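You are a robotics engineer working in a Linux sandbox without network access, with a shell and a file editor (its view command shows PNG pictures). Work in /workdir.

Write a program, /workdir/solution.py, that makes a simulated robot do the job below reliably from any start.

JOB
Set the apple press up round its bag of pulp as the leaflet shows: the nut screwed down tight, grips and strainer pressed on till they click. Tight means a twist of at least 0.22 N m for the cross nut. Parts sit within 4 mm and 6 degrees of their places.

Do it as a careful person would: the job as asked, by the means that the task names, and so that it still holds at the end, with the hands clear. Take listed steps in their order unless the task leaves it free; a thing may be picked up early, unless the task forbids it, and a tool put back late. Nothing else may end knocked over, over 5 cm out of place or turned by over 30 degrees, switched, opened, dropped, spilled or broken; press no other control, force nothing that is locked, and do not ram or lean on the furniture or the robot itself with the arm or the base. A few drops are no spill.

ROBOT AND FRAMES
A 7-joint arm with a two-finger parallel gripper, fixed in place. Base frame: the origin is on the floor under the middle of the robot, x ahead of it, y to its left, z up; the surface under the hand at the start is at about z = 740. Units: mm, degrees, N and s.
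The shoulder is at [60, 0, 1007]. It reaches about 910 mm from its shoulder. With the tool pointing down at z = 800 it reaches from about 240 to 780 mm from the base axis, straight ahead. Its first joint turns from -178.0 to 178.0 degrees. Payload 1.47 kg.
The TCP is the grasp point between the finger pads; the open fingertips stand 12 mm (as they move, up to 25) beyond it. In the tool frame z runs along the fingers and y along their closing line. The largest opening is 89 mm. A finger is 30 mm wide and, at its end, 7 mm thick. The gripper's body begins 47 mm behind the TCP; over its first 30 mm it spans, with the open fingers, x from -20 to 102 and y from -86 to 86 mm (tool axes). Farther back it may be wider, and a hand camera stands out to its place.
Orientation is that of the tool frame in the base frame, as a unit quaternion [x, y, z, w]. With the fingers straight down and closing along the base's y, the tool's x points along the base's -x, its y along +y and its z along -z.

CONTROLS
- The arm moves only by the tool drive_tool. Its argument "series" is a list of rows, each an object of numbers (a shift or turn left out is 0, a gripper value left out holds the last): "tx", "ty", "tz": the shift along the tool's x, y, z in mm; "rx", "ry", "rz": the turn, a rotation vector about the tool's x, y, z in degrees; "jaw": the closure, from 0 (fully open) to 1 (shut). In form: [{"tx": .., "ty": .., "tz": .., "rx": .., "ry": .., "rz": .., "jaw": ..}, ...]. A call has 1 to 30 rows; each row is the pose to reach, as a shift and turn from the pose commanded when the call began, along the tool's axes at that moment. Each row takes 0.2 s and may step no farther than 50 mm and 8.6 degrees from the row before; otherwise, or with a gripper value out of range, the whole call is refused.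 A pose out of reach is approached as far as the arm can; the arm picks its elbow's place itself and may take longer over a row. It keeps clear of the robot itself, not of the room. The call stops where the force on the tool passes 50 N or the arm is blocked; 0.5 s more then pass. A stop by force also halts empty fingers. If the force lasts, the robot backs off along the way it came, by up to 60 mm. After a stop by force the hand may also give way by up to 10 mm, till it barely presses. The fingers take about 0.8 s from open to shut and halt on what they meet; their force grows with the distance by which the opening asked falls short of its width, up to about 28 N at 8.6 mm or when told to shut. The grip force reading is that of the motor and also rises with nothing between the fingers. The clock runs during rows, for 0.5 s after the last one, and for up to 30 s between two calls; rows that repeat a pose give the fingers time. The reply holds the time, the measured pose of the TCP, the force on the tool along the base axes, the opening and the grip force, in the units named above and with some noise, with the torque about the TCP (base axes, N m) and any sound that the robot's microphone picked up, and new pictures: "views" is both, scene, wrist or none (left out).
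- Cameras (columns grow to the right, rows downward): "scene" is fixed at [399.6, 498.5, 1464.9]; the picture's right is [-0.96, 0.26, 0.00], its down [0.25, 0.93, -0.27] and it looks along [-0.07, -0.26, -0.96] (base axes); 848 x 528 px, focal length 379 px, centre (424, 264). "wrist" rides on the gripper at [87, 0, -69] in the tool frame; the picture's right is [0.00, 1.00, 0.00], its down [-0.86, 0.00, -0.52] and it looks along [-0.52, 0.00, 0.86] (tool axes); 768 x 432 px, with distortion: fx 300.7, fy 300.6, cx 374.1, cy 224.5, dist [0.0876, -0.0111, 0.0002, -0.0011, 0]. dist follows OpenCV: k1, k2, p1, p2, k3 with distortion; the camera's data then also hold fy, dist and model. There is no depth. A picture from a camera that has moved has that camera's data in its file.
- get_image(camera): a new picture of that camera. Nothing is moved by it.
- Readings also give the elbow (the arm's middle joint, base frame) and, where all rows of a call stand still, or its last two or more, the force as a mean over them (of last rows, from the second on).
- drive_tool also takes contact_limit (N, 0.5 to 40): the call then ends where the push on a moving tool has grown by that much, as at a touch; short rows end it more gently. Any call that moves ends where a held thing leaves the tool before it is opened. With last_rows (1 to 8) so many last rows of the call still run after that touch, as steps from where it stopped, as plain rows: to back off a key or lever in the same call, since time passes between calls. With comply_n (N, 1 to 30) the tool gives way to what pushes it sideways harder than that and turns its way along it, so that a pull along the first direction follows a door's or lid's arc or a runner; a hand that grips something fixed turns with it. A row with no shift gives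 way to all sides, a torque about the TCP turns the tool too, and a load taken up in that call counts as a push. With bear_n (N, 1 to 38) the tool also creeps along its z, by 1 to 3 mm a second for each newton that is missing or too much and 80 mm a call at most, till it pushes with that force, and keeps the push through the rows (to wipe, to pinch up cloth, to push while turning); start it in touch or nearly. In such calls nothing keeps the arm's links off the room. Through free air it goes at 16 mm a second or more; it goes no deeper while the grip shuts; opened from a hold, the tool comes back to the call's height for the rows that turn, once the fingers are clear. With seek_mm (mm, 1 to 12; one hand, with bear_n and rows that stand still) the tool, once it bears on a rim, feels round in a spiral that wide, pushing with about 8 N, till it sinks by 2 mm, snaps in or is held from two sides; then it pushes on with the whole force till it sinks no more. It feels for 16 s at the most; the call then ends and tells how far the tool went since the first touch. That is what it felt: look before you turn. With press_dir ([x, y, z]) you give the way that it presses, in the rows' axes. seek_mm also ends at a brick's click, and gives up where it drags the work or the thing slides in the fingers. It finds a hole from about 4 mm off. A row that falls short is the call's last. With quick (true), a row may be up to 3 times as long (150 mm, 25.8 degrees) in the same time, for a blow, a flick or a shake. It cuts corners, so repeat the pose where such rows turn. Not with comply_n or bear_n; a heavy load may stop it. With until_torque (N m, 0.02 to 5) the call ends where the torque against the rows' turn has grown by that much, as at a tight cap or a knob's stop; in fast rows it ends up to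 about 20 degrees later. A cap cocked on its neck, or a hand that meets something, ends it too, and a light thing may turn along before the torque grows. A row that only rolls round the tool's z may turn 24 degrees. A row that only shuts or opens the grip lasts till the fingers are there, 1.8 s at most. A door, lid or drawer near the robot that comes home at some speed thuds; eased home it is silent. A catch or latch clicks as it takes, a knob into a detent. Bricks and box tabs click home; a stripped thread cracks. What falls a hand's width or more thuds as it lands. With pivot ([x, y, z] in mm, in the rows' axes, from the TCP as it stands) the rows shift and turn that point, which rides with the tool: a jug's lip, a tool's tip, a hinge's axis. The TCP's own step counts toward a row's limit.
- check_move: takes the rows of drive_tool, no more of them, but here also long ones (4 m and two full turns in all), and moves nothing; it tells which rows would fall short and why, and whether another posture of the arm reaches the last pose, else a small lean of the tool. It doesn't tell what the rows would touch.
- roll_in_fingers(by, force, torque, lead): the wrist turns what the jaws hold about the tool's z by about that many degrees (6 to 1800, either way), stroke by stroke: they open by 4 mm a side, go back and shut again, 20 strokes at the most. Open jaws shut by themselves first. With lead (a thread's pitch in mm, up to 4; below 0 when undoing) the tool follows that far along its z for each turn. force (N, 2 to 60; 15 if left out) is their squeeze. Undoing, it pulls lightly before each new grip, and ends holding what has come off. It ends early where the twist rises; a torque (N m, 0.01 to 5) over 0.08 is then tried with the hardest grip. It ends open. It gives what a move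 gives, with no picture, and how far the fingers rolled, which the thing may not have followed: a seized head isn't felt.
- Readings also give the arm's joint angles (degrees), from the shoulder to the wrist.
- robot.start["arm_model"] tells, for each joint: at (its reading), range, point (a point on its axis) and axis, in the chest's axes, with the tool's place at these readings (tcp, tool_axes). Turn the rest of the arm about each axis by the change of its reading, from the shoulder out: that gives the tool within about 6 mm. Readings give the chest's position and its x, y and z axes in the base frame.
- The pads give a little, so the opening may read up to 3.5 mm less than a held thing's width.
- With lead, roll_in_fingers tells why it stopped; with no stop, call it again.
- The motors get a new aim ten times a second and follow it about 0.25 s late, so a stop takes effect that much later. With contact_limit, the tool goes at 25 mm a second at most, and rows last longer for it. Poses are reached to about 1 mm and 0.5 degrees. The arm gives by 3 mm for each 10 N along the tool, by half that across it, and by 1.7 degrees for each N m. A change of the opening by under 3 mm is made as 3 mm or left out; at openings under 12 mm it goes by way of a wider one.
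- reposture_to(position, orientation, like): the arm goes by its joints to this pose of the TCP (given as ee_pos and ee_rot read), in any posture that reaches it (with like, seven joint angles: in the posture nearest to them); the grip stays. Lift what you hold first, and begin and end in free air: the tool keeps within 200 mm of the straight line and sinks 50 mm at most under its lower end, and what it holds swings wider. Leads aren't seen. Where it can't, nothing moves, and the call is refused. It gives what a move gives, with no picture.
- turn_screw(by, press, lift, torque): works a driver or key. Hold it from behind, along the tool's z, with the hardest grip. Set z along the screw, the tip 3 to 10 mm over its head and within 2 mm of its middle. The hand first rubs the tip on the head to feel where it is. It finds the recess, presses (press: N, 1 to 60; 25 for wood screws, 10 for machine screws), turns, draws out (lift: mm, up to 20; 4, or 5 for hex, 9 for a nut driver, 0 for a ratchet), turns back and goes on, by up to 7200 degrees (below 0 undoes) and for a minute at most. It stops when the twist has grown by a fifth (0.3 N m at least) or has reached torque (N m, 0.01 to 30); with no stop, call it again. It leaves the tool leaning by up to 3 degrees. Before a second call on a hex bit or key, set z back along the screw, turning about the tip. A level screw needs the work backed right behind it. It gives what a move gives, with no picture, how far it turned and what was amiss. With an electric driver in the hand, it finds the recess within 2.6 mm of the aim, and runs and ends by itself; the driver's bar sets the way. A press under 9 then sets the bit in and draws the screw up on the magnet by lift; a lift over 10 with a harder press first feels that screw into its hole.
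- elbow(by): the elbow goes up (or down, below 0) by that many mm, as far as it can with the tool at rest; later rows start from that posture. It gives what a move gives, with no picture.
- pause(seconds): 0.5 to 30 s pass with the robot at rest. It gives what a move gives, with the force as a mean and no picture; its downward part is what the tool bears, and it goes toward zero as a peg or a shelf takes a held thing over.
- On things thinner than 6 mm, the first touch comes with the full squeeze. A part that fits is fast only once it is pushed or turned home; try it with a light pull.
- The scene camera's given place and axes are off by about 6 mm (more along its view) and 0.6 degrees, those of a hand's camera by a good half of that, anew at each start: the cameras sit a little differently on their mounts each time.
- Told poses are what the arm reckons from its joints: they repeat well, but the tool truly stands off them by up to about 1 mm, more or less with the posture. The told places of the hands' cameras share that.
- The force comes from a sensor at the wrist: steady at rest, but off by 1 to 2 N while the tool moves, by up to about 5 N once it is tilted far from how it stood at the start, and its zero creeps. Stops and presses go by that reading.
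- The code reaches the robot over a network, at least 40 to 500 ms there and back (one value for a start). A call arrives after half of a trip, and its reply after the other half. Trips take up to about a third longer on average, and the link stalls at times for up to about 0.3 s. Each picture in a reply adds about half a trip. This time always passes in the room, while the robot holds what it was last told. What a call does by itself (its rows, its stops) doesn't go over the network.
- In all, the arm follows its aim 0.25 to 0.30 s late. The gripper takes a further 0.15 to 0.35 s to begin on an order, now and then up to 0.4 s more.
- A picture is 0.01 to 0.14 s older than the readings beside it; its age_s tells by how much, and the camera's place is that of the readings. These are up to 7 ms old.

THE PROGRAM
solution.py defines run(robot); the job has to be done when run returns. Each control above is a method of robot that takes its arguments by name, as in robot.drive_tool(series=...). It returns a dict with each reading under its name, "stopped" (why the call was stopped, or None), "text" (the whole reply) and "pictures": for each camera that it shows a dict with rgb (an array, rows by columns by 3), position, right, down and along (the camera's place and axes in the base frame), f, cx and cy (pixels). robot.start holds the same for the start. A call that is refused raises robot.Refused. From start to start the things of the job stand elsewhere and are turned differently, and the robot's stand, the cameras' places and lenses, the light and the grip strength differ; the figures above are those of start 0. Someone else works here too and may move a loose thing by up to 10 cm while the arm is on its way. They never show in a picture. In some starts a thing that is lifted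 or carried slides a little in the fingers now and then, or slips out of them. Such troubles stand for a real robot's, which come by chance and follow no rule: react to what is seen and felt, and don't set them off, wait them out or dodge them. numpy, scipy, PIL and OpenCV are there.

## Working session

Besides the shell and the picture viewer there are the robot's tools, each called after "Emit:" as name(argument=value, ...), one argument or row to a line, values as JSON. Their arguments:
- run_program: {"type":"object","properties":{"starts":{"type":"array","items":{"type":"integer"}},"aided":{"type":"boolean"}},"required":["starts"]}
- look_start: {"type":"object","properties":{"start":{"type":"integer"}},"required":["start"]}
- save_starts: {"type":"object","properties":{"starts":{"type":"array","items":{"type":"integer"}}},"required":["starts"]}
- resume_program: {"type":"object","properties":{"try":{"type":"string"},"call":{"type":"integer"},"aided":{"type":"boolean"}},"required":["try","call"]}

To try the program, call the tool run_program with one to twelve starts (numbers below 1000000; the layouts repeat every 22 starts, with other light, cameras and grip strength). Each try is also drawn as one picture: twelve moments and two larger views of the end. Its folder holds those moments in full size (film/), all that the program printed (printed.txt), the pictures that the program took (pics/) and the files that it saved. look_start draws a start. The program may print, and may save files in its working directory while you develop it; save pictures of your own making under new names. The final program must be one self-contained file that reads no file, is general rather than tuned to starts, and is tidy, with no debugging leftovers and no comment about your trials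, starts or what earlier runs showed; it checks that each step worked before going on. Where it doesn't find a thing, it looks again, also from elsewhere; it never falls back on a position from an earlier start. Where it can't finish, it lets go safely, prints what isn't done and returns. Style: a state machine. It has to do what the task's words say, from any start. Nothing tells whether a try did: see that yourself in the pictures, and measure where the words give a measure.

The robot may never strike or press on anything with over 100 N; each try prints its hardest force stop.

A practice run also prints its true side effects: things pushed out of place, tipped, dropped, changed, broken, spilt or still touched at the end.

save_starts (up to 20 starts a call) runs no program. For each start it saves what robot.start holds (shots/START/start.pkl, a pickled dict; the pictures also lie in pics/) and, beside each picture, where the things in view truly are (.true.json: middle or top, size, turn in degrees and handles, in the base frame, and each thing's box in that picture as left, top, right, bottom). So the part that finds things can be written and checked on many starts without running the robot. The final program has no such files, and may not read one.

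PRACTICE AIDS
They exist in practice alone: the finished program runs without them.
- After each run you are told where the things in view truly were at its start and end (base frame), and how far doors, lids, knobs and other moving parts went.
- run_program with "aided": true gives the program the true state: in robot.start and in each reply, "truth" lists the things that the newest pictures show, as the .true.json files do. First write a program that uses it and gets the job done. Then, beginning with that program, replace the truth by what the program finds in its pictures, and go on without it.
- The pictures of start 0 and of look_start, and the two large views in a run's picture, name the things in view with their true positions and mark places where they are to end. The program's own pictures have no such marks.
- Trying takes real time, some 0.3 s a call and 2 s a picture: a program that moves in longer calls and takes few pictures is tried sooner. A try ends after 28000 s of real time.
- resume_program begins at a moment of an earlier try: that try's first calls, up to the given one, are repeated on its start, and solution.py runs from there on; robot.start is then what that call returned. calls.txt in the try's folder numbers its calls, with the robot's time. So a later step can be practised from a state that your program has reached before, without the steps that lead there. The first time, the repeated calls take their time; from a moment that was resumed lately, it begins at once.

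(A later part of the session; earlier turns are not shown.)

```bash
cd /workdir; cat src/f_planning.py
```

```text
# ---------------------------------------------------------------- choosing a grasp

def all_round(z, width, cost=0.0):
    return [((0, 0, z), turn(z=a)[:3, 0], width, cost) for a in range(0, 180, 15)]


def slat(k, z, cost, hoop=0.0):
    return apply(turn(z=SLAT * k), (79.6 + hoop / 2, 0, z)), turn(z=SLAT * k)[:3, 0], 8.8 + hoop, cost


X, Y = np.eye(3)[:2]
SLATS = [((77.5, 0, 97), X, 13.0, 0.0), *[slat(k, 97, 0.3) for k in (-5, -4, -3, -2, 2, 3, 4, 5)],
         *[slat(k, 8, 2.0) for k in (-5, -2, 0, 2, 5)], *[slat(k, 30, 0.5, 2.0) for k in (-5, 5)]]
# Where the pads may take a part: a point, the closing line, the width there and a cost.
HANDLES = {
    "green half": SLATS, "red half": SLATS,
    "pin": all_round(96, 18.8) + all_round(99, 18.8),
    "half plate": [((CRIB, y, 27), X, 22.0, abs(y) / 50) for y in range(-24, 25, 8)] + [((37.6, 0, 7), X, 73.5, 3.0)]
    + [((x, y, 6.8), UP, 13.6, 2.0) for x, y in ((10, -24), (10, 24), (65, 0))],
    "block": [((x, 0, 16), Y, 22.0, abs(x) / 25) for x in range(-40, 41, 10)]
    + [((x, 0, 12), axis, width, 3.0) for x in (-53, -20, 0, 20, 53) for axis, width in ((Y, 22.0), (UP, 24.0))],
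    "thrust plate": all_round(20, 33.6),
    "nut": [((0, 0, 16), Y, 30.0, 0.0), ((0, 0, 8), Y, 30.0, 1.0), ((0, 0, 12), UP, 24.0, 0.0)]
    + [((x, 0, z), X, 9.6, 0.0) for x in (-PEG_X, PEG_X) for z in (32, 35)],
    "grip": all_round(27, 24.0) + [((0, 0, 22), UP, 44.0, 1.0)],
    "dish": [((x, 0, 35), X, 3.0, 0.3) for x in (-48.5, 48.5)]
    + [((x, y, 35), Y, 3.0, 0.5) for x in (-24, 24) for y in (-26.5, 26.5)]
    + [((x, 0, z), Y, 56.0, 2.0 * (z < 20)) for x in (-28, 28) for z in (10, 34)] + [((x, 0, 22), UP, 44.0, 2.0) for x in (-40, 40)],
    "strainer": all_round(31, 27.6) + all_round(35, 27.6) + all_round(19, 27.6, 1.5) + [((0, 0, 20.5), UP, 41.0, 1.5)],
}
BITES = {4: 0.6, 8: 0.15, 12: 0.0}
SIDEWAYS = {-11: 0.8, -8: 0.3, 0: 0.0, 8: 0.3, 11: 0.8}
STEEPEST, TIGHTEST, FAR, BACK = 72.0, 1.0, 16.0, 36.0
CELL, CELLS = 5, 600
FIT, SHIFT, TIP, TOPPLE, DRAG = "fit it", "shift it on the bench", "tip it upright", "let it topple", "drag it"


class Grasps:
    """All the ways to hold one kind of part, as poses of the tool in the part's frame."""

    def __init__(self, kind):
        rows = []
        for point, across, width, cost in HANDLES[kind]:
            first = unit(np.cross(np.cross(across, UP if abs(across[2]) < 0.5 else Y), across))
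            for y, angle in itertools.product((across, -across), range(0, 360, 10)):
                frame = shift(*point)
                frame[:3, :3] = np.c_[np.cross(y, first), y, first] @ turn(y=angle)[:3, :3]
                rows += [(frame @ shift(-side, 0, bite - fingertip(width)), width, cost + BITES[bite] + SIDEWAYS[side])
                         for bite in BITES for side in SIDEWAYS]
        self.shape, self.heavy, self.fits = SHAPES[kind], kind in HALVES, {}
        self.tools, self.widths, self.costs = (np.array(column) for column in zip(*rows))
        self.tips = np.array([fingertip(width) for width in self.widths])
        if kind == "pin":
            eyes = self.tools[:, :3, :3] @ CAMERA_AT + self.tools[:, :3, 3]
            shaft_span = angle_between(eyes, eyes - 80 * UP)
            off_centre = angle_between(-eyes, self.tools[:, :3, :3] @ CAMERA_VIEW)
            self.costs += 0.3 * (np.maximum(13 - shaft_span, 0) + np.maximum(off_centre - 26, 0))

    def suit(self, purpose):
        """Which grasps suit a purpose: the nut is fitted along its axis, and is only lifted by its hub."""
        if self.shape is not SHAPES["nut"]:
            return np.ones(len(self.tools), bool)
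        along_axis = (self.tools[:, 2, 2] < -0.999) & (length(self.tools[:, :2, 3]) < 1)
        return {TIP: self.widths < 12, FIT: along_axis}.get(purpose, self.widths > 12)

    def above(self, pose, floor):
        """Which grasps lean no more than they may and keep the hand above the floor, with the part at this pose."""
        upward, heights = pose[2, :3] @ self.tools[:, :3, :3], self.tools[:, :3, 3] @ pose[2, :3] + pose[2, 3]
        tips = self.tips * upward[:, 2] - 15 * np.abs(upward[:, 0]) - (self.widths / 2 + 16) * np.abs(upward[:, 1])
        usable = (heights + tips > floor + 2) & (-upward[:, 2] > np.cos(np.radians(STEEPEST)))
        for width in np.unique(self.widths):
            these = usable & (self.widths == width)
            lowest = np.minimum(finger_shape(width + 11).lowest(upward[these]), HAND.lowest(upward[these]) - 4)
            usable[these] = heights[these] + lowest > floor + 2
        return usable

    def twists(self, pose):
        """For each grasp, a cost for the twist of a heavy part's weight about the closing line."""
        pads = self.tools[:, :3, 3] + self.tools[:, :3, 2] * (self.tips[:, None] - 8)
        levers = np.abs(np.cross(self.shape.balance - pads, self.tools[:, :3, 1]) @ pose[2, :3]) * self.heavy
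        return np.where(levers < 42, (levers / 28) ** 2, np.inf)

    def fit(self, k):
        """Whether the hand touches the part with its pads alone."""
        if k not in self.fits:
            self.fits[k] = all(gap((shape, self.tools[k]), (self.shape, np.eye(4))) > 1.0
                               for shape in (finger_shape(self.widths[k] + 5), HAND))
        return self.fits[k]


def gap(one, other):
    """A lower bound of the distance between two things, each (shape, pose), up to FAR."""
    least = FAR
    for (shape, pose), (body, place) in ((one, other), (other, one)):
        between = inverse(place) @ pose
        middle = apply(between, shape.middle)
        if length(middle - np.clip(middle, body.low, body.high)) > shape.radius + FAR:
            return FAR
        points = apply(between, shape.points)
        points = points[((points > body.low - FAR) & (points < body.high + FAR)).all(1)]
        if len(points):
            least = min(least, body.distance(points).min())
    return least


def misses(part, tools, opening):
    return all(gap((finger_shape(opening), tool), part) > 1 for tool in tools)


def rises_past(part, tool, opening):
    """Whether open fingers can go straight up from a part."""
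    return misses(part, [shift(z=z) @ tool for z in (0, 6, 14, 28, 40, 55, 80, 110)], opening)


def first_of(moves):
    return next(filter(None, moves), None)


def standing_at(height, shape, pose):
    """The pose, raised or lowered till the shape's lowest point is at a height."""
    return shift(z=height - apply(pose, shape.corners)[:, 2].min()) @ pose


def solids_of(things):
    return [apply(pose, corners) for shape, pose in things for corners, _ in shape.solids]


def relief(solids, room=0):
    """A map of the base frame from above: the top of the highest convex solid within this room of each cell."""
    tops = np.full((CELLS, CELLS), -1e4, np.float32)
    for corners in sorted(solids, key=lambda corners: corners[:, 2].max()):
        cv2.fillConvexPoly(tops, cv2.convexHull(np.int32(corners[:, :2] / CELL + CELLS / 2)), corners[:, 2].max())
    return cv2.dilate(tops, cv2.getStructuringElement(cv2.MORPH_ELLIPSE, (2 * room // CELL + 1,) * 2))


def cheapest_walk(costs):
    """A column for each row of a table, from the middle one by neighbours back to it, with the least sum of costs."""
    middle = costs.shape[1] // 2
    totals, walk = [np.where(np.arange(costs.shape[1]) == middle, 0, np.inf)], [middle]
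    for row in costs[1:]:
        totals.append(row + minimum_filter1d(totals[-1], 3))
    for total in totals[-2::-1]:
        first = max(walk[0] - 1, 0)
        walk.insert(0, first + total[first:walk[0] + 2].argmin())
    return walk


class Move:
    """What is to be done with a part: where the tool picks it and how the tool then holds it (both in the
    part's frame), its width there, the opening to come with, how far it comes in along the fingers,
    and the poses on the part's way, the last one its goal."""

    def __init__(self, part, purpose, pick, tool, width, opening, back, route):
        self.part, self.purpose, self.pick, self.tool, self.width = part, purpose, pick, tool, width
        self.opening, self.back, self.route, self.origin = opening, back, route, part.pose


class Planner:
    """Chooses grasps that the arm reaches and that keep the hand clear of everything."""
    RISES = (20, 55, 100, 160, 230)

    def __init__(self, site, kinematics):
        self.site, self.kinematics, self.grasps = site, kinematics, {}

    def grasps_of(self, kind):
        if kind not in self.grasps:
            self.grasps[kind] = Grasps(kind)
        return self.grasps[kind]

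    def postures(self, tools):
        """The joint angles for tool poses, and a cost for each that is infinite out of reach."""
        keys = np.round(np.c_[tools[:, :3, 3] / 14, tools[:, :3, 1:3].reshape(-1, 6) * 12]).astype(int)
        _, first, which = np.unique(keys, axis=0, return_index=True, return_inverse=True)
        joints, reached = self.kinematics.solve(tools[first])
        lifts = np.clip(BENCH_Z + SPINDLE_Z + 70 - tools[first, 2, 3], 50, 110)
        lifted, liftable = self.kinematics.solve([shift(z=lift) @ tool for lift, tool in zip(lifts, tools[first])])
        strain = np.maximum(self.kinematics.strain(joints), self.kinematics.strain(lifted))
        strain[~reached | ~liftable | (np.abs(lifted - joints).max(1) > 60)] = np.inf
        lean, slant = (angle_between(tools[:, :3, :3] @ way, -UP) for way in (UP, CAMERA_VIEW))
        return joints[which.ravel()], strain[which.ravel()] + 0.5 * (lean / 45) ** 2 + 0.3 * (slant / 50) ** 2 + np.abs(tools[:, 2, 1])

    def clearance(self, tools, opening, joints, but=()):
        """How near the hand and arm come to anything at these tool poses and above the first and last of them."""
        centres, radii = self.kinematics.links(joints)
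        things, least = self.site.things(*but) + self.site.bounds, min(FAR, (centres[:, 2] - radii).min() - self.site.bench_z)
        ends = [tools[0]] + [tools[-1]] * bool(np.abs(tools[-1] - tools[0])[:2].max() > 0.1)
        for tool in [*tools[::-1], *(shift(z=rise) @ end for rise in self.RISES for end in ends)]:
            balls = centres + tool[:3, 3] - tools[-1][:3, 3]
            for shape, pose in things:
                least = min(least, gap((finger_shape(opening), tool), (shape, pose)), gap((HAND, tool), (shape, pose)) - 1.5)
                if shape is not self.site.bounds[-1][0]:
                    least = min(least, (shape.distance(apply(inverse(pose), balls)) - radii).min())
                if least < TIGHTEST:
                    return least
        return least

    def crowding(self, tools, opening, joints, but=()):
        """A cost that grows as the clearance shrinks."""
        clear = self.clearance(tools, opening, joints, but)
        if clear < TIGHTEST or len(tools) > 1 and not self.kinematics.can_follow(tools):
            return np.inf
        return 5 / clear - 5 / FAR

    def tilted(self, part, angle):
        """The part's pose with its far side raised by an angle, as fingers that reach out so will leave it."""
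        outward = unit((part.centre - self.kinematics.shoulder) * [1, 1, 0])
        pose = about(part.centre, turn(*angle * np.cross(outward, UP))) @ part.pose
        return standing_at(part.heights.min(), part.shape, pose)

    def choose(self, parts, purpose, routes, shun, tilt=0.0):
        """The best move of one of the parts along one of the routes, or None.  Shunned grasps cost more."""
        if not routes:
            return None
        grasps, floor = self.grasps_of(parts[0].kind), self.site.bench_z
        origins, goals = [self.tilted(part, tilt) for part in parts], [route[-1] for route in routes]
        pickable = [grasps.suit(purpose) & grasps.above(origin, floor) for origin in origins]
        placeable = np.array([grasps.above(goal, floor) for goal in goals])
        pick_joints, pick_costs = self.posture_table(origins, grasps, pickable & placeable.any(0))
        place_joints, place_costs = self.posture_table(goals, grasps, placeable & np.isfinite(pick_costs).any(0))
        if purpose != TIP:
            pick_costs += [grasps.twists(origin) for origin in origins]
            place_costs += [grasps.twists(goal) for goal in goals]
        costs = pick_costs[:, None] + place_costs[None] + grasps.costs
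        for tool in shun:
            costs += 0.8 * (np.einsum("nij,ij->n", grasps.tools[:, :3, :3], tool[:3, :3]) > 2.9)
        known, sound, best, lowest = {}, {}, None, np.inf
        for p, r, k in zip(*np.unravel_index(np.argsort(costs, axis=None), costs.shape)):
            cost, part, tool, width = costs[p, r, k], parts[p], grasps.tools[k], grasps.widths[k]
            if cost >= lowest - 0.1 or len(known) > (400 if best else 2500):
                break
            grasp, opening = origins[p] @ tool, width + 11 + tilt / 3
            if (p, k) not in sound:
                sound[p, k] = grasps.fit(k) and all(gap((finger_shape(width), grasp), other) > 0 for other in self.site.things(part))
            if not sound[p, k]:
                continue
            ends = [([pose @ tool for pose in routes[r]], width + 8, place_joints[r, k]), ([grasp], opening, pick_joints[p, k])]
            keys = [(np.round(np.array(tools)[[0, -1], :3] * [30, 30, 30, 1]).astype(int).tobytes(), wide) for tools, wide, _ in ends]
            for key, end in zip(keys, ends):
                if key not in known and cost + sum(known.get(key, 0) for key in keys) < lowest:
                    known[key] = self.crowding(*end, [part])
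            cost += sum(known.get(key, np.inf) for key in keys)
            back = self.way_in(part, grasp, opening, pick_joints[p, k]) if cost < lowest else None
            if back is not None:
                best, lowest = Move(part, purpose, inverse(part.pose) @ grasp, tool, width, opening, back, routes[r]), cost
                best.cost = cost  # dev
        return best

    def way_in(self, part, grasp, opening, joints):
        """0 if the fingers can come straight down to a grasp, BACK if they can come in lengthwise, else None."""
        if rises_past(part, grasp, opening):
            return 0.0
        tools = [grasp @ shift(z=-BACK * share) for share in (1, 0.6, 0.3, 0)]
        if misses(part, tools, opening) and self.clearance(tools, opening, joints, [part]) > TIGHTEST:
            return BACK if self.clearance(tools[:1], opening, joints) > TIGHTEST else None
        return None

    def best_route(self, part, hold, width, routes):
        """The best of the routes for a part that sits so in the fingers, or None if none is open."""
        ways = [np.array(route) @ inverse(hold) for route in routes]
        joints, costs = self.postures(np.array([tools[-1] for tools in ways]))
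        best, lowest = None, np.inf
        for k in np.argsort(costs)[:40]:
            low = min(apply(ways[k][-1], shape.corners)[:, 2].min() for shape in (HAND, finger_shape(width + 8)))
            if costs[k] < lowest and low > self.site.bench_z + 1:
                cost = costs[k] + self.crowding(ways[k], width + 8, joints[k], [part])
                best, lowest = (routes[k], cost) if cost < lowest else (best, lowest)
        return best

    def skyline(self, part):
        """A relief for a carried part to keep above.  Loose things may have been moved, and missing ones be anywhere."""
        site = self.site
        floor = site.bench_z + max([20] + [SHAPES[kind].high[2] for kind in STOCK if site.missing(kind)])
        rooms = ((site.bounds, 10), (site.things(part), 20), ([thing for thing in site.loose if thing is not part], 110))
        return np.max([relief(solids_of(things), room) for things, room in rooms], 0).clip(floor) + 22

    def skimming(self, joints, carried, skyline, pulls):
        """The tool's pose at these joint angles, drawn outward by each of the pulls and lowered onto the skyline."""
        tool = self.kinematics.forward(joints)[0][0]
        links = [centre + lathe((radius, -radius), (radius, radius)) for centre, radius in zip(*self.kinematics.links(joints))]
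        depths = relief([corners * [1, 1, -1] for corners in links + solids_of((shape, tool @ pose) for shape, pose in carried)])
        rows, columns = np.nonzero(depths > -1e4)
        cells = np.int32(np.round(np.outer(pulls, unit((tool[:3, 3] - self.kinematics.shoulder)[:2])) / CELL))
        return [shift(CELL * x, CELL * y, (skyline[rows + y, columns + x] + depths[rows, columns]).max()) @ tool for x, y in cells]

    def low_way(self, part, carried, first, last):
        """Tool poses from one posture to another that are no higher than need be for the arm and for what it
        carries, each (shape, pose in the tool's frame).  None if the arm can't follow them."""
        postures = np.r_[[first] * 5, np.linspace(first, last, 8 + int(np.abs(last - first).sum() / 5)), [last] * 5]
        skyline, pulls, steps = self.skyline(part), np.arange(-180, 181, 15), np.arange(len(postures))
        table = np.array([self.skimming(joints, carried, skyline, pulls) for joints in postures])
        needs = table[..., 2, 3].copy()
        for _ in range(4):
            joints, reached = self.kinematics.solve(table)
            effort = np.reshape(1e4 * ~reached + 80 * self.kinematics.strain(joints), (len(table), -1))
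            walk = cheapest_walk(table[..., 2, 3] + 0.15 * np.abs(pulls) + effort)
            way, heights = table[steps, walk], (needs[steps, walk] - 40 * np.maximum(np.abs(steps[:, None] - steps) - 2, 0)).max(1)
            heights[[0, -1]] = np.maximum(heights[[0, -1]], self.kinematics.forward([first, last])[0][:, 2, 3])
            way[:, 2, 3] = np.minimum(np.maximum.accumulate(heights), np.maximum.accumulate(heights[::-1])[::-1])
            joints, reached = self.kinematics.solve(way)
            if reached.all() and np.abs(np.diff(joints, axis=0)).max() < 30:
                return way
            table[..., 2, 3] = np.maximum(table[..., 2, 3], way[:, 2, 3:])
        return None

    def posture_table(self, poses, grasps, usable):
        """Joint angles and costs for each pose of a part and each grasp; infinite costs for those not usable."""
        joints, costs = np.zeros((*usable.shape, 7), np.float32), np.full(usable.shape, np.inf)
        for which, ks in zip(*(batches(index, 40000) for index in np.nonzero(usable))):
            joints[which, ks], costs[which, ks] = self.postures(np.array(poses)[which] @ grasps.tools[ks])
        return joints, costs

    def pressing(self, point, pitches, way=(np.eye(4),)):
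        """The best tool pose that has the shut fingertips on a point from above and can go a way from there, or None."""
        tools = np.array([shift(*point) @ tool_down(heading, pitch) @ shift(z=-fingertip(0))
                          for heading in range(0, 360, 15) for pitch in pitches])
        joints, costs = self.postures(way[-1] @ tools)
        costs = np.maximum(costs, self.postures(tools)[1]) + 20 * (1 + tools[:, 2, 2])
        for k in np.flatnonzero(np.isfinite(costs)):
            costs[k] += self.crowding([shift(z=8 + 12 * abs(tools[k, 2, 0])) @ step @ tools[k] for step in way], 0, joints[k])
        return tools[costs.argmin()] if np.isfinite(costs.min()) else None

    def view_of(self, part):
        """A tool pose over the press from which the hand camera sees a part there."""
        way = bearing(part.centre - self.kinematics.shoulder)
        views = np.array([viewpoint(part.centre, way + side, 25, max(BENCH_Z + 480 - part.centre[2], 200))
                          for side in range(90, 271, 30)])
        return views[self.postures(views)[1].argmin()]

    def next_move(self, parts, routes, shun):
        """A move that gains something; else one that lays a part where there is such a move; else one that changes anything."""
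        move, rests = self.gaining_move(parts, routes, shun), RESTS[parts[0].kind]
        for tilt, part in itertools.product((0, 16, 22, 28), parts):
            for rest in [resting(part.shape, -part.pose[2, :3]), *rests[:2] * (tilt == 0)]:
                move = move or self.shifting(part, [rest], shun, lambda: self.gaining_move([part], routes, ()), tilt)
        for rest, part in itertools.product(rests[:2], parts):
            if move is None and np.abs(rest[2, :3] - part.pose[2, :3]).max() > 0.3:
                move = self.toppling(part, rest, shun)
        return move or first_of(map(self.dragging, parts)) or self.clearing(parts[0], shun)

    def clearing(self, part, shun):
        """A move that lays a part on a free spot of the bench, in any way; None if there is no grasp."""
        poses = [*RESTS[part.kind], grounded(part.shape, -part.pose[2, :3])]
        return first_of(self.choose([part], SHIFT, self.to_free_spots(part, [pose]), shun) for pose in poses)

    def gaining_move(self, parts, routes, shun):
        """The move that fits one of the parts, else one that stands a part upright, else None."""
        kind, upright = parts[0].kind, RESTS[parts[0].kind][0]
        move = None if kind in HALVES and parts[0].pose[2, 2] < 0.8 else self.choose(parts, FIT, routes, shun)
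        for part in parts:
            if move is None and part.pose[2, 2] < 0.8 < upright[2, 2]:
                move = self.tipping(part, shun) or self.shifting(part, [upright], shun, lambda: True)
            if move is None and part.pose[2, 2] < -0.5 and upright[2, 2] > 0.8:
                move = self.toppling(part, upright, shun)
        return move

    def toppling(self, part, rest, shun):
        """A move that sets a part down leaning as little as can be from a resting pose, into which it surely falls."""
        def leaning(angle):
            downs = [[-(turn(*turn(z=way)[:3, 0] * lean) @ rest)[2, :3] for lean in (angle, angle + 10)] for way in range(0, 360, 90)]
            return [grounded(part.shape, down) for down, further in downs if resting(part.shape, further)[2, :3] @ rest[2, :3] > 0.9]
        return first_of(self.choose([part], TOPPLE, self.to_free_spots(part, leaning(angle)), shun) for angle in (20, 35, 50, 60))

    def to_free_spots(self, part, poses):
        """Routes that set a part down in one of these poses, turned any way, where the bench is free."""
        return [[shift(*spot + UP * z) @ turn(z=yaw) @ pose for z in (25, 0)]
                for spot in self.free_spots(part) for pose in poses for yaw in range(0, 360, 30)]

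    def shifting(self, part, poses, shun, useful, tilt=0.0):
        """A move to a free spot of the bench, where the part, in one of these poses, has to pass a test."""
        here, routes = part.pose, self.to_free_spots(part, poses)
        for _ in range(12):
            move = self.choose([part], SHIFT, routes, shun, tilt)
            if move is None:
                break
            part.pose = move.route[-1]
            passed, part.pose = useful(), here
            if passed:
                return move
            routes = [route for route in routes if np.abs(route[-1] - move.route[-1])[:3, :3].max() > 0.1]
        return None

    def tipping(self, part, shun):
        """The move that rolls a nut or a basket half from its side over its bottom rim; None for any other part."""
        site, shape, bore = self.site, part.shape, part.pose[:3, 2]
        if part.kind not in ("nut", *HALVES) or abs(bore[2]) > 0.7 or part.heights.min() > site.bench_z + 3:
            return None
        axis, angle = unit(np.cross(bore, UP)), angle_between(bore, UP)
        rim = min(apply(part.pose, shape.corners[shape.corners[:, 2] < 0.5]), key=lambda corner: corner[2])
        route = [standing_at(part.heights.min() + 0.6, shape, about(rim, turn(*axis * angle * share)) @ part.pose)
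                 for share in np.linspace(0, 1, 10)[1:]]
        if not site.on_bench(apply(route[-1], shape.balance), 0.3 * shape.radius) \
                or any(gap((shape, pose), thing) < 2 for pose in route[1:] for thing in site.things(part)):
            return None
        return self.choose([part], TIP, [route], shun)

    def dragging(self, part):
        """The move that draws a part over the bench by the fingertips on its top, to where it is handier; or None."""
        site, points, balance = self.site, apply(part.pose, part.shape.points), apply(part.pose, part.shape.balance)
        others = site.things(part) + site.bounds
        least = [min(gap(part, other) - 2, 4) for other in others]
        point = points[(length((points - balance)[:, :2]) - 20 * points[:, 2]).argmin()]
        pulls = np.array([turn(z=way)[:3, 0] * far for way in range(0, 360, 20) for far in (50, 100, 160)])
        for pull in pulls[np.argsort(self.handiness(part, (part.centre + pulls) * [1, 1, 0] + site.bench_z * UP))]:
            way = [shift(*pull * share) for share in np.linspace(0, 1, 6)]
            if not site.on_press(part) and site.on_bench(balance + pull, 40) \
                    and all(gap((part.shape, step @ part.pose), other) > room for step in way for other, room in zip(others, least)):
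                tool = self.pressing(point, (0, 20, 40, 55), way)
                if tool is not None:
                    tool = inverse(part.pose) @ tool
                    return Move(part, DRAG, tool, tool, 0, 0, 0, [step @ part.pose for step in way])
        return None

    def handiness(self, part, spots):
        """A cost for each point of the bench as a place for a part: low where there is room and the arm is at ease."""
        site, flat = self.site, apply(inverse(self.site.press.pose), spots)[:, :2]
        room = np.minimum(flat - site.low, site.high - flat).min(-1) + 30
        for (shape, pose), z in itertools.product(site.things(part), (8, 66)):
            room = np.minimum(room, shape.distance(apply(inverse(pose), spots + z * UP)))
        room -= part.shape.radius
        reach = length((spots - self.kinematics.shoulder)[:, :2])
        return np.maximum(70 - room, 0) + 0.3 * np.abs(reach - 450) + 0.03 * length(spots - part.centre) + 1e4 * (room < 12)

    def free_spots(self, part, count=3):
        """The handiest points of the bench, apart from each other."""
        site, chosen = self.site, []
        grid = np.dstack(np.meshgrid(*[np.arange(a + 60, b - 59, 20) for a, b in zip(site.low, site.high)]))
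        spots = apply(site.press.pose, level(grid.reshape(-1, 2), 0))
        cost = self.handiness(part, spots)
        while len(chosen) < count and cost.min() < 1e4:
            chosen.append(spots[cost.argmin()])
            cost[length(spots - chosen[-1]) < 90] = np.inf
        return chosen
```

```bash
cd /workdir; cat src/g_steps.py
```

```text
# ---------------------------------------------------------------- the leaflet's steps

class Step:
    """A part's place in the press's frame, the ways to it as shifts from that place, and the turns that it may
    have there.  Its bearers, each a thing's number in the assembly and a point of it, are what it has to meet;
    its gate, given likewise, is what it has to get past on the way.  A part that has to be fastened stands
    proud of its place till it is.  From less than the slack over its goal, it can only slide home."""

    def __init__(self, kind, place, ways, bearers, turns=(0,), proud=0.0, gate=(), slack=2.5):
        self.kind, self.place, self.ways, self.turns, self.proud = kind, place, ways, turns, proud
        self.bearers, self.gate, self.slack = bearers, gate, slack

    def frame(self, assembly, bearers=()):
        """The press's frame, moved as the bearers are off their seats."""
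        if self.kind == "grip":
            return assembly[NUT].pose
        press, bearers = assembly[PRESS].pose, bearers or self.bearers
        meant = np.array([point for _, point in bearers], float)
        found = np.array([apply(inverse(press) @ assembly[k].pose @ inverse(assembly[k].seat), point) for k, point in bearers])
        yaw = wrap(bearing(found[-1] - found[0]) - bearing(meant[-1] - meant[0])) * (length((meant[-1] - meant[0])[:2]) > 10)
        return press @ shift(*found.mean(0)) @ turn(z=yaw) @ shift(*-meant.mean(0))

    def concerned(self, assembly):
        """The parts of the assembly that this one has to meet or get past."""
        return [assembly[k] for k in sorted({k for k, _ in [*self.bearers, *self.gate]} - {PRESS})]

    def routes(self, frame):
        return [[frame @ shift(*offset) @ self.place @ turn(z=angle) for offset in [*way, (0, 0, self.proud)]]
                for way in self.ways for angle in self.turns]

    def seats(self, frame):
        """The poses that a part may have in its place, or nearly in it."""
        turns = range(0, 180, 10) if self.kind == "nut" else (0,)
        return [frame @ shift(z=z) @ self.place @ turn(z=angle) for z in (0, 5, 11) for angle in turns]

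    def seat_of(self, part, frame):
        """The place, with that of its turns that is nearest to the part's."""
        yaw = bearing((inverse(frame @ self.place) @ part.pose)[:2, 0])
        return self.place @ turn(z=yaw if self.turns is ANY_TURN else min(self.turns, key=lambda angle: abs(wrap(yaw - angle))))

    def has(self, part, frame, fastened):
        """Whether a part is in its place.  One that is fastened there can only be off by the error of the measure."""
        over, within = (0.0, 5.0) if fastened else (self.proud, 3.5)
        offset, middle = inverse(frame @ self.seat_of(part, frame)) @ part.pose, part.shape.middle
        miss = apply(offset, middle) - middle
        if self.kind == "block" and offset[2, 3] + CRIB * abs(offset[2, 0]) + 11 * abs(offset[2, 1]) > 2.4:
            return False
        return length(miss - UP * np.clip(miss[2], 0, over)) < within and length(as_vector(offset)[3:]) < 5


def from_above(height):
    return [[(0, 0, height)]]


def block_step(layer, side):
    """A block lies in the notches of the two battens or blocks under it."""
    frame, under = turn(z=90 * layer) @ shift(0, CRIB * side, 178 + 16 * layer), HALF_PLATES + 2 * layer
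    return Step("block", frame, from_above(18), [(under + k, apply(frame, (x, 0, 0))) for k, x in enumerate((CRIB, -CRIB))], END_FOR_END)


def half_plate_step(side):
    """A half plate goes down between the spindle and the basket's rib; the second one lies true to the first."""
    gate = [(PRESS, BAG_Z * UP), (BASKET + (side < 0), (72 * side, 0, BAG_Z))]
    bearers = gate if side > 0 else [(HALF_PLATES, (0, -CRIB, BAG_Z)), gate[0], (HALF_PLATES, (0, CRIB, BAG_Z))]
    return Step("half plate", shift(z=BAG_Z) @ turn(z=90 - 90 * side), [[(10 * side, 0, 33), (0, 0, 33)]], bearers, gate=gate)


ANY_TURN, END_FOR_END = range(0, 360, 15), (0, 180)
PRESS, BASKET, HALF_PLATES, NUT = 0, 2, 6, 15
THRUST_Z, NUT_Z = 234.0, 260.0
BY_PRESS = [(PRESS, TRAY_Z * UP)]
LEAFLET = [
    *[Step(kind, shift(z=TRAY_Z) @ turn(z=90 - 90 * side), [[(6 * side, 0, 92), (6 * side, 0, 3.5), (0, 0, 3.5)]], BY_PRESS)
      for kind, side in (("green half", 1), ("red half", -1))],
    *[Step("pin", shift(0, PIN_Y * side, 77.5), from_above(89),
           [(k, (0, PIN_Y * side, BAG_Z)) for k in (PRESS, BASKET, BASKET + 1, BASKET + 1)], ANY_TURN, slack=8) for side in (1, -1)],
    *[half_plate_step(side) for side in (1, -1)],
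    *[block_step(layer, side) for layer in range(3) for side in (1, -1)],
    Step("thrust plate", shift(z=THRUST_Z), from_above(SPINDLE_Z - THRUST_Z + 10), BY_PRESS, ANY_TURN),
    Step("nut", shift(z=NUT_Z), from_above(SPINDLE_Z - NUT_Z + 10), BY_PRESS, ANY_TURN, 11.5),
    *[Step("grip", shift(PEG_X * side, 0, 19.2), from_above(30), [(NUT, None)], ANY_TURN, 1.3, slack=14) for side in (1, -1)],
    Step("dish", shift(DISH_X), [[(x, y, 9), (0, 0, 9)] for x, y in ((-58, 0), (-14, 62), (-14, -62))], BY_PRESS, END_FOR_END, slack=4),
    Step("strainer", shift(OUTLET_X, 0, 58), from_above(26), BY_PRESS, ANY_TURN, 1.0),
]
```

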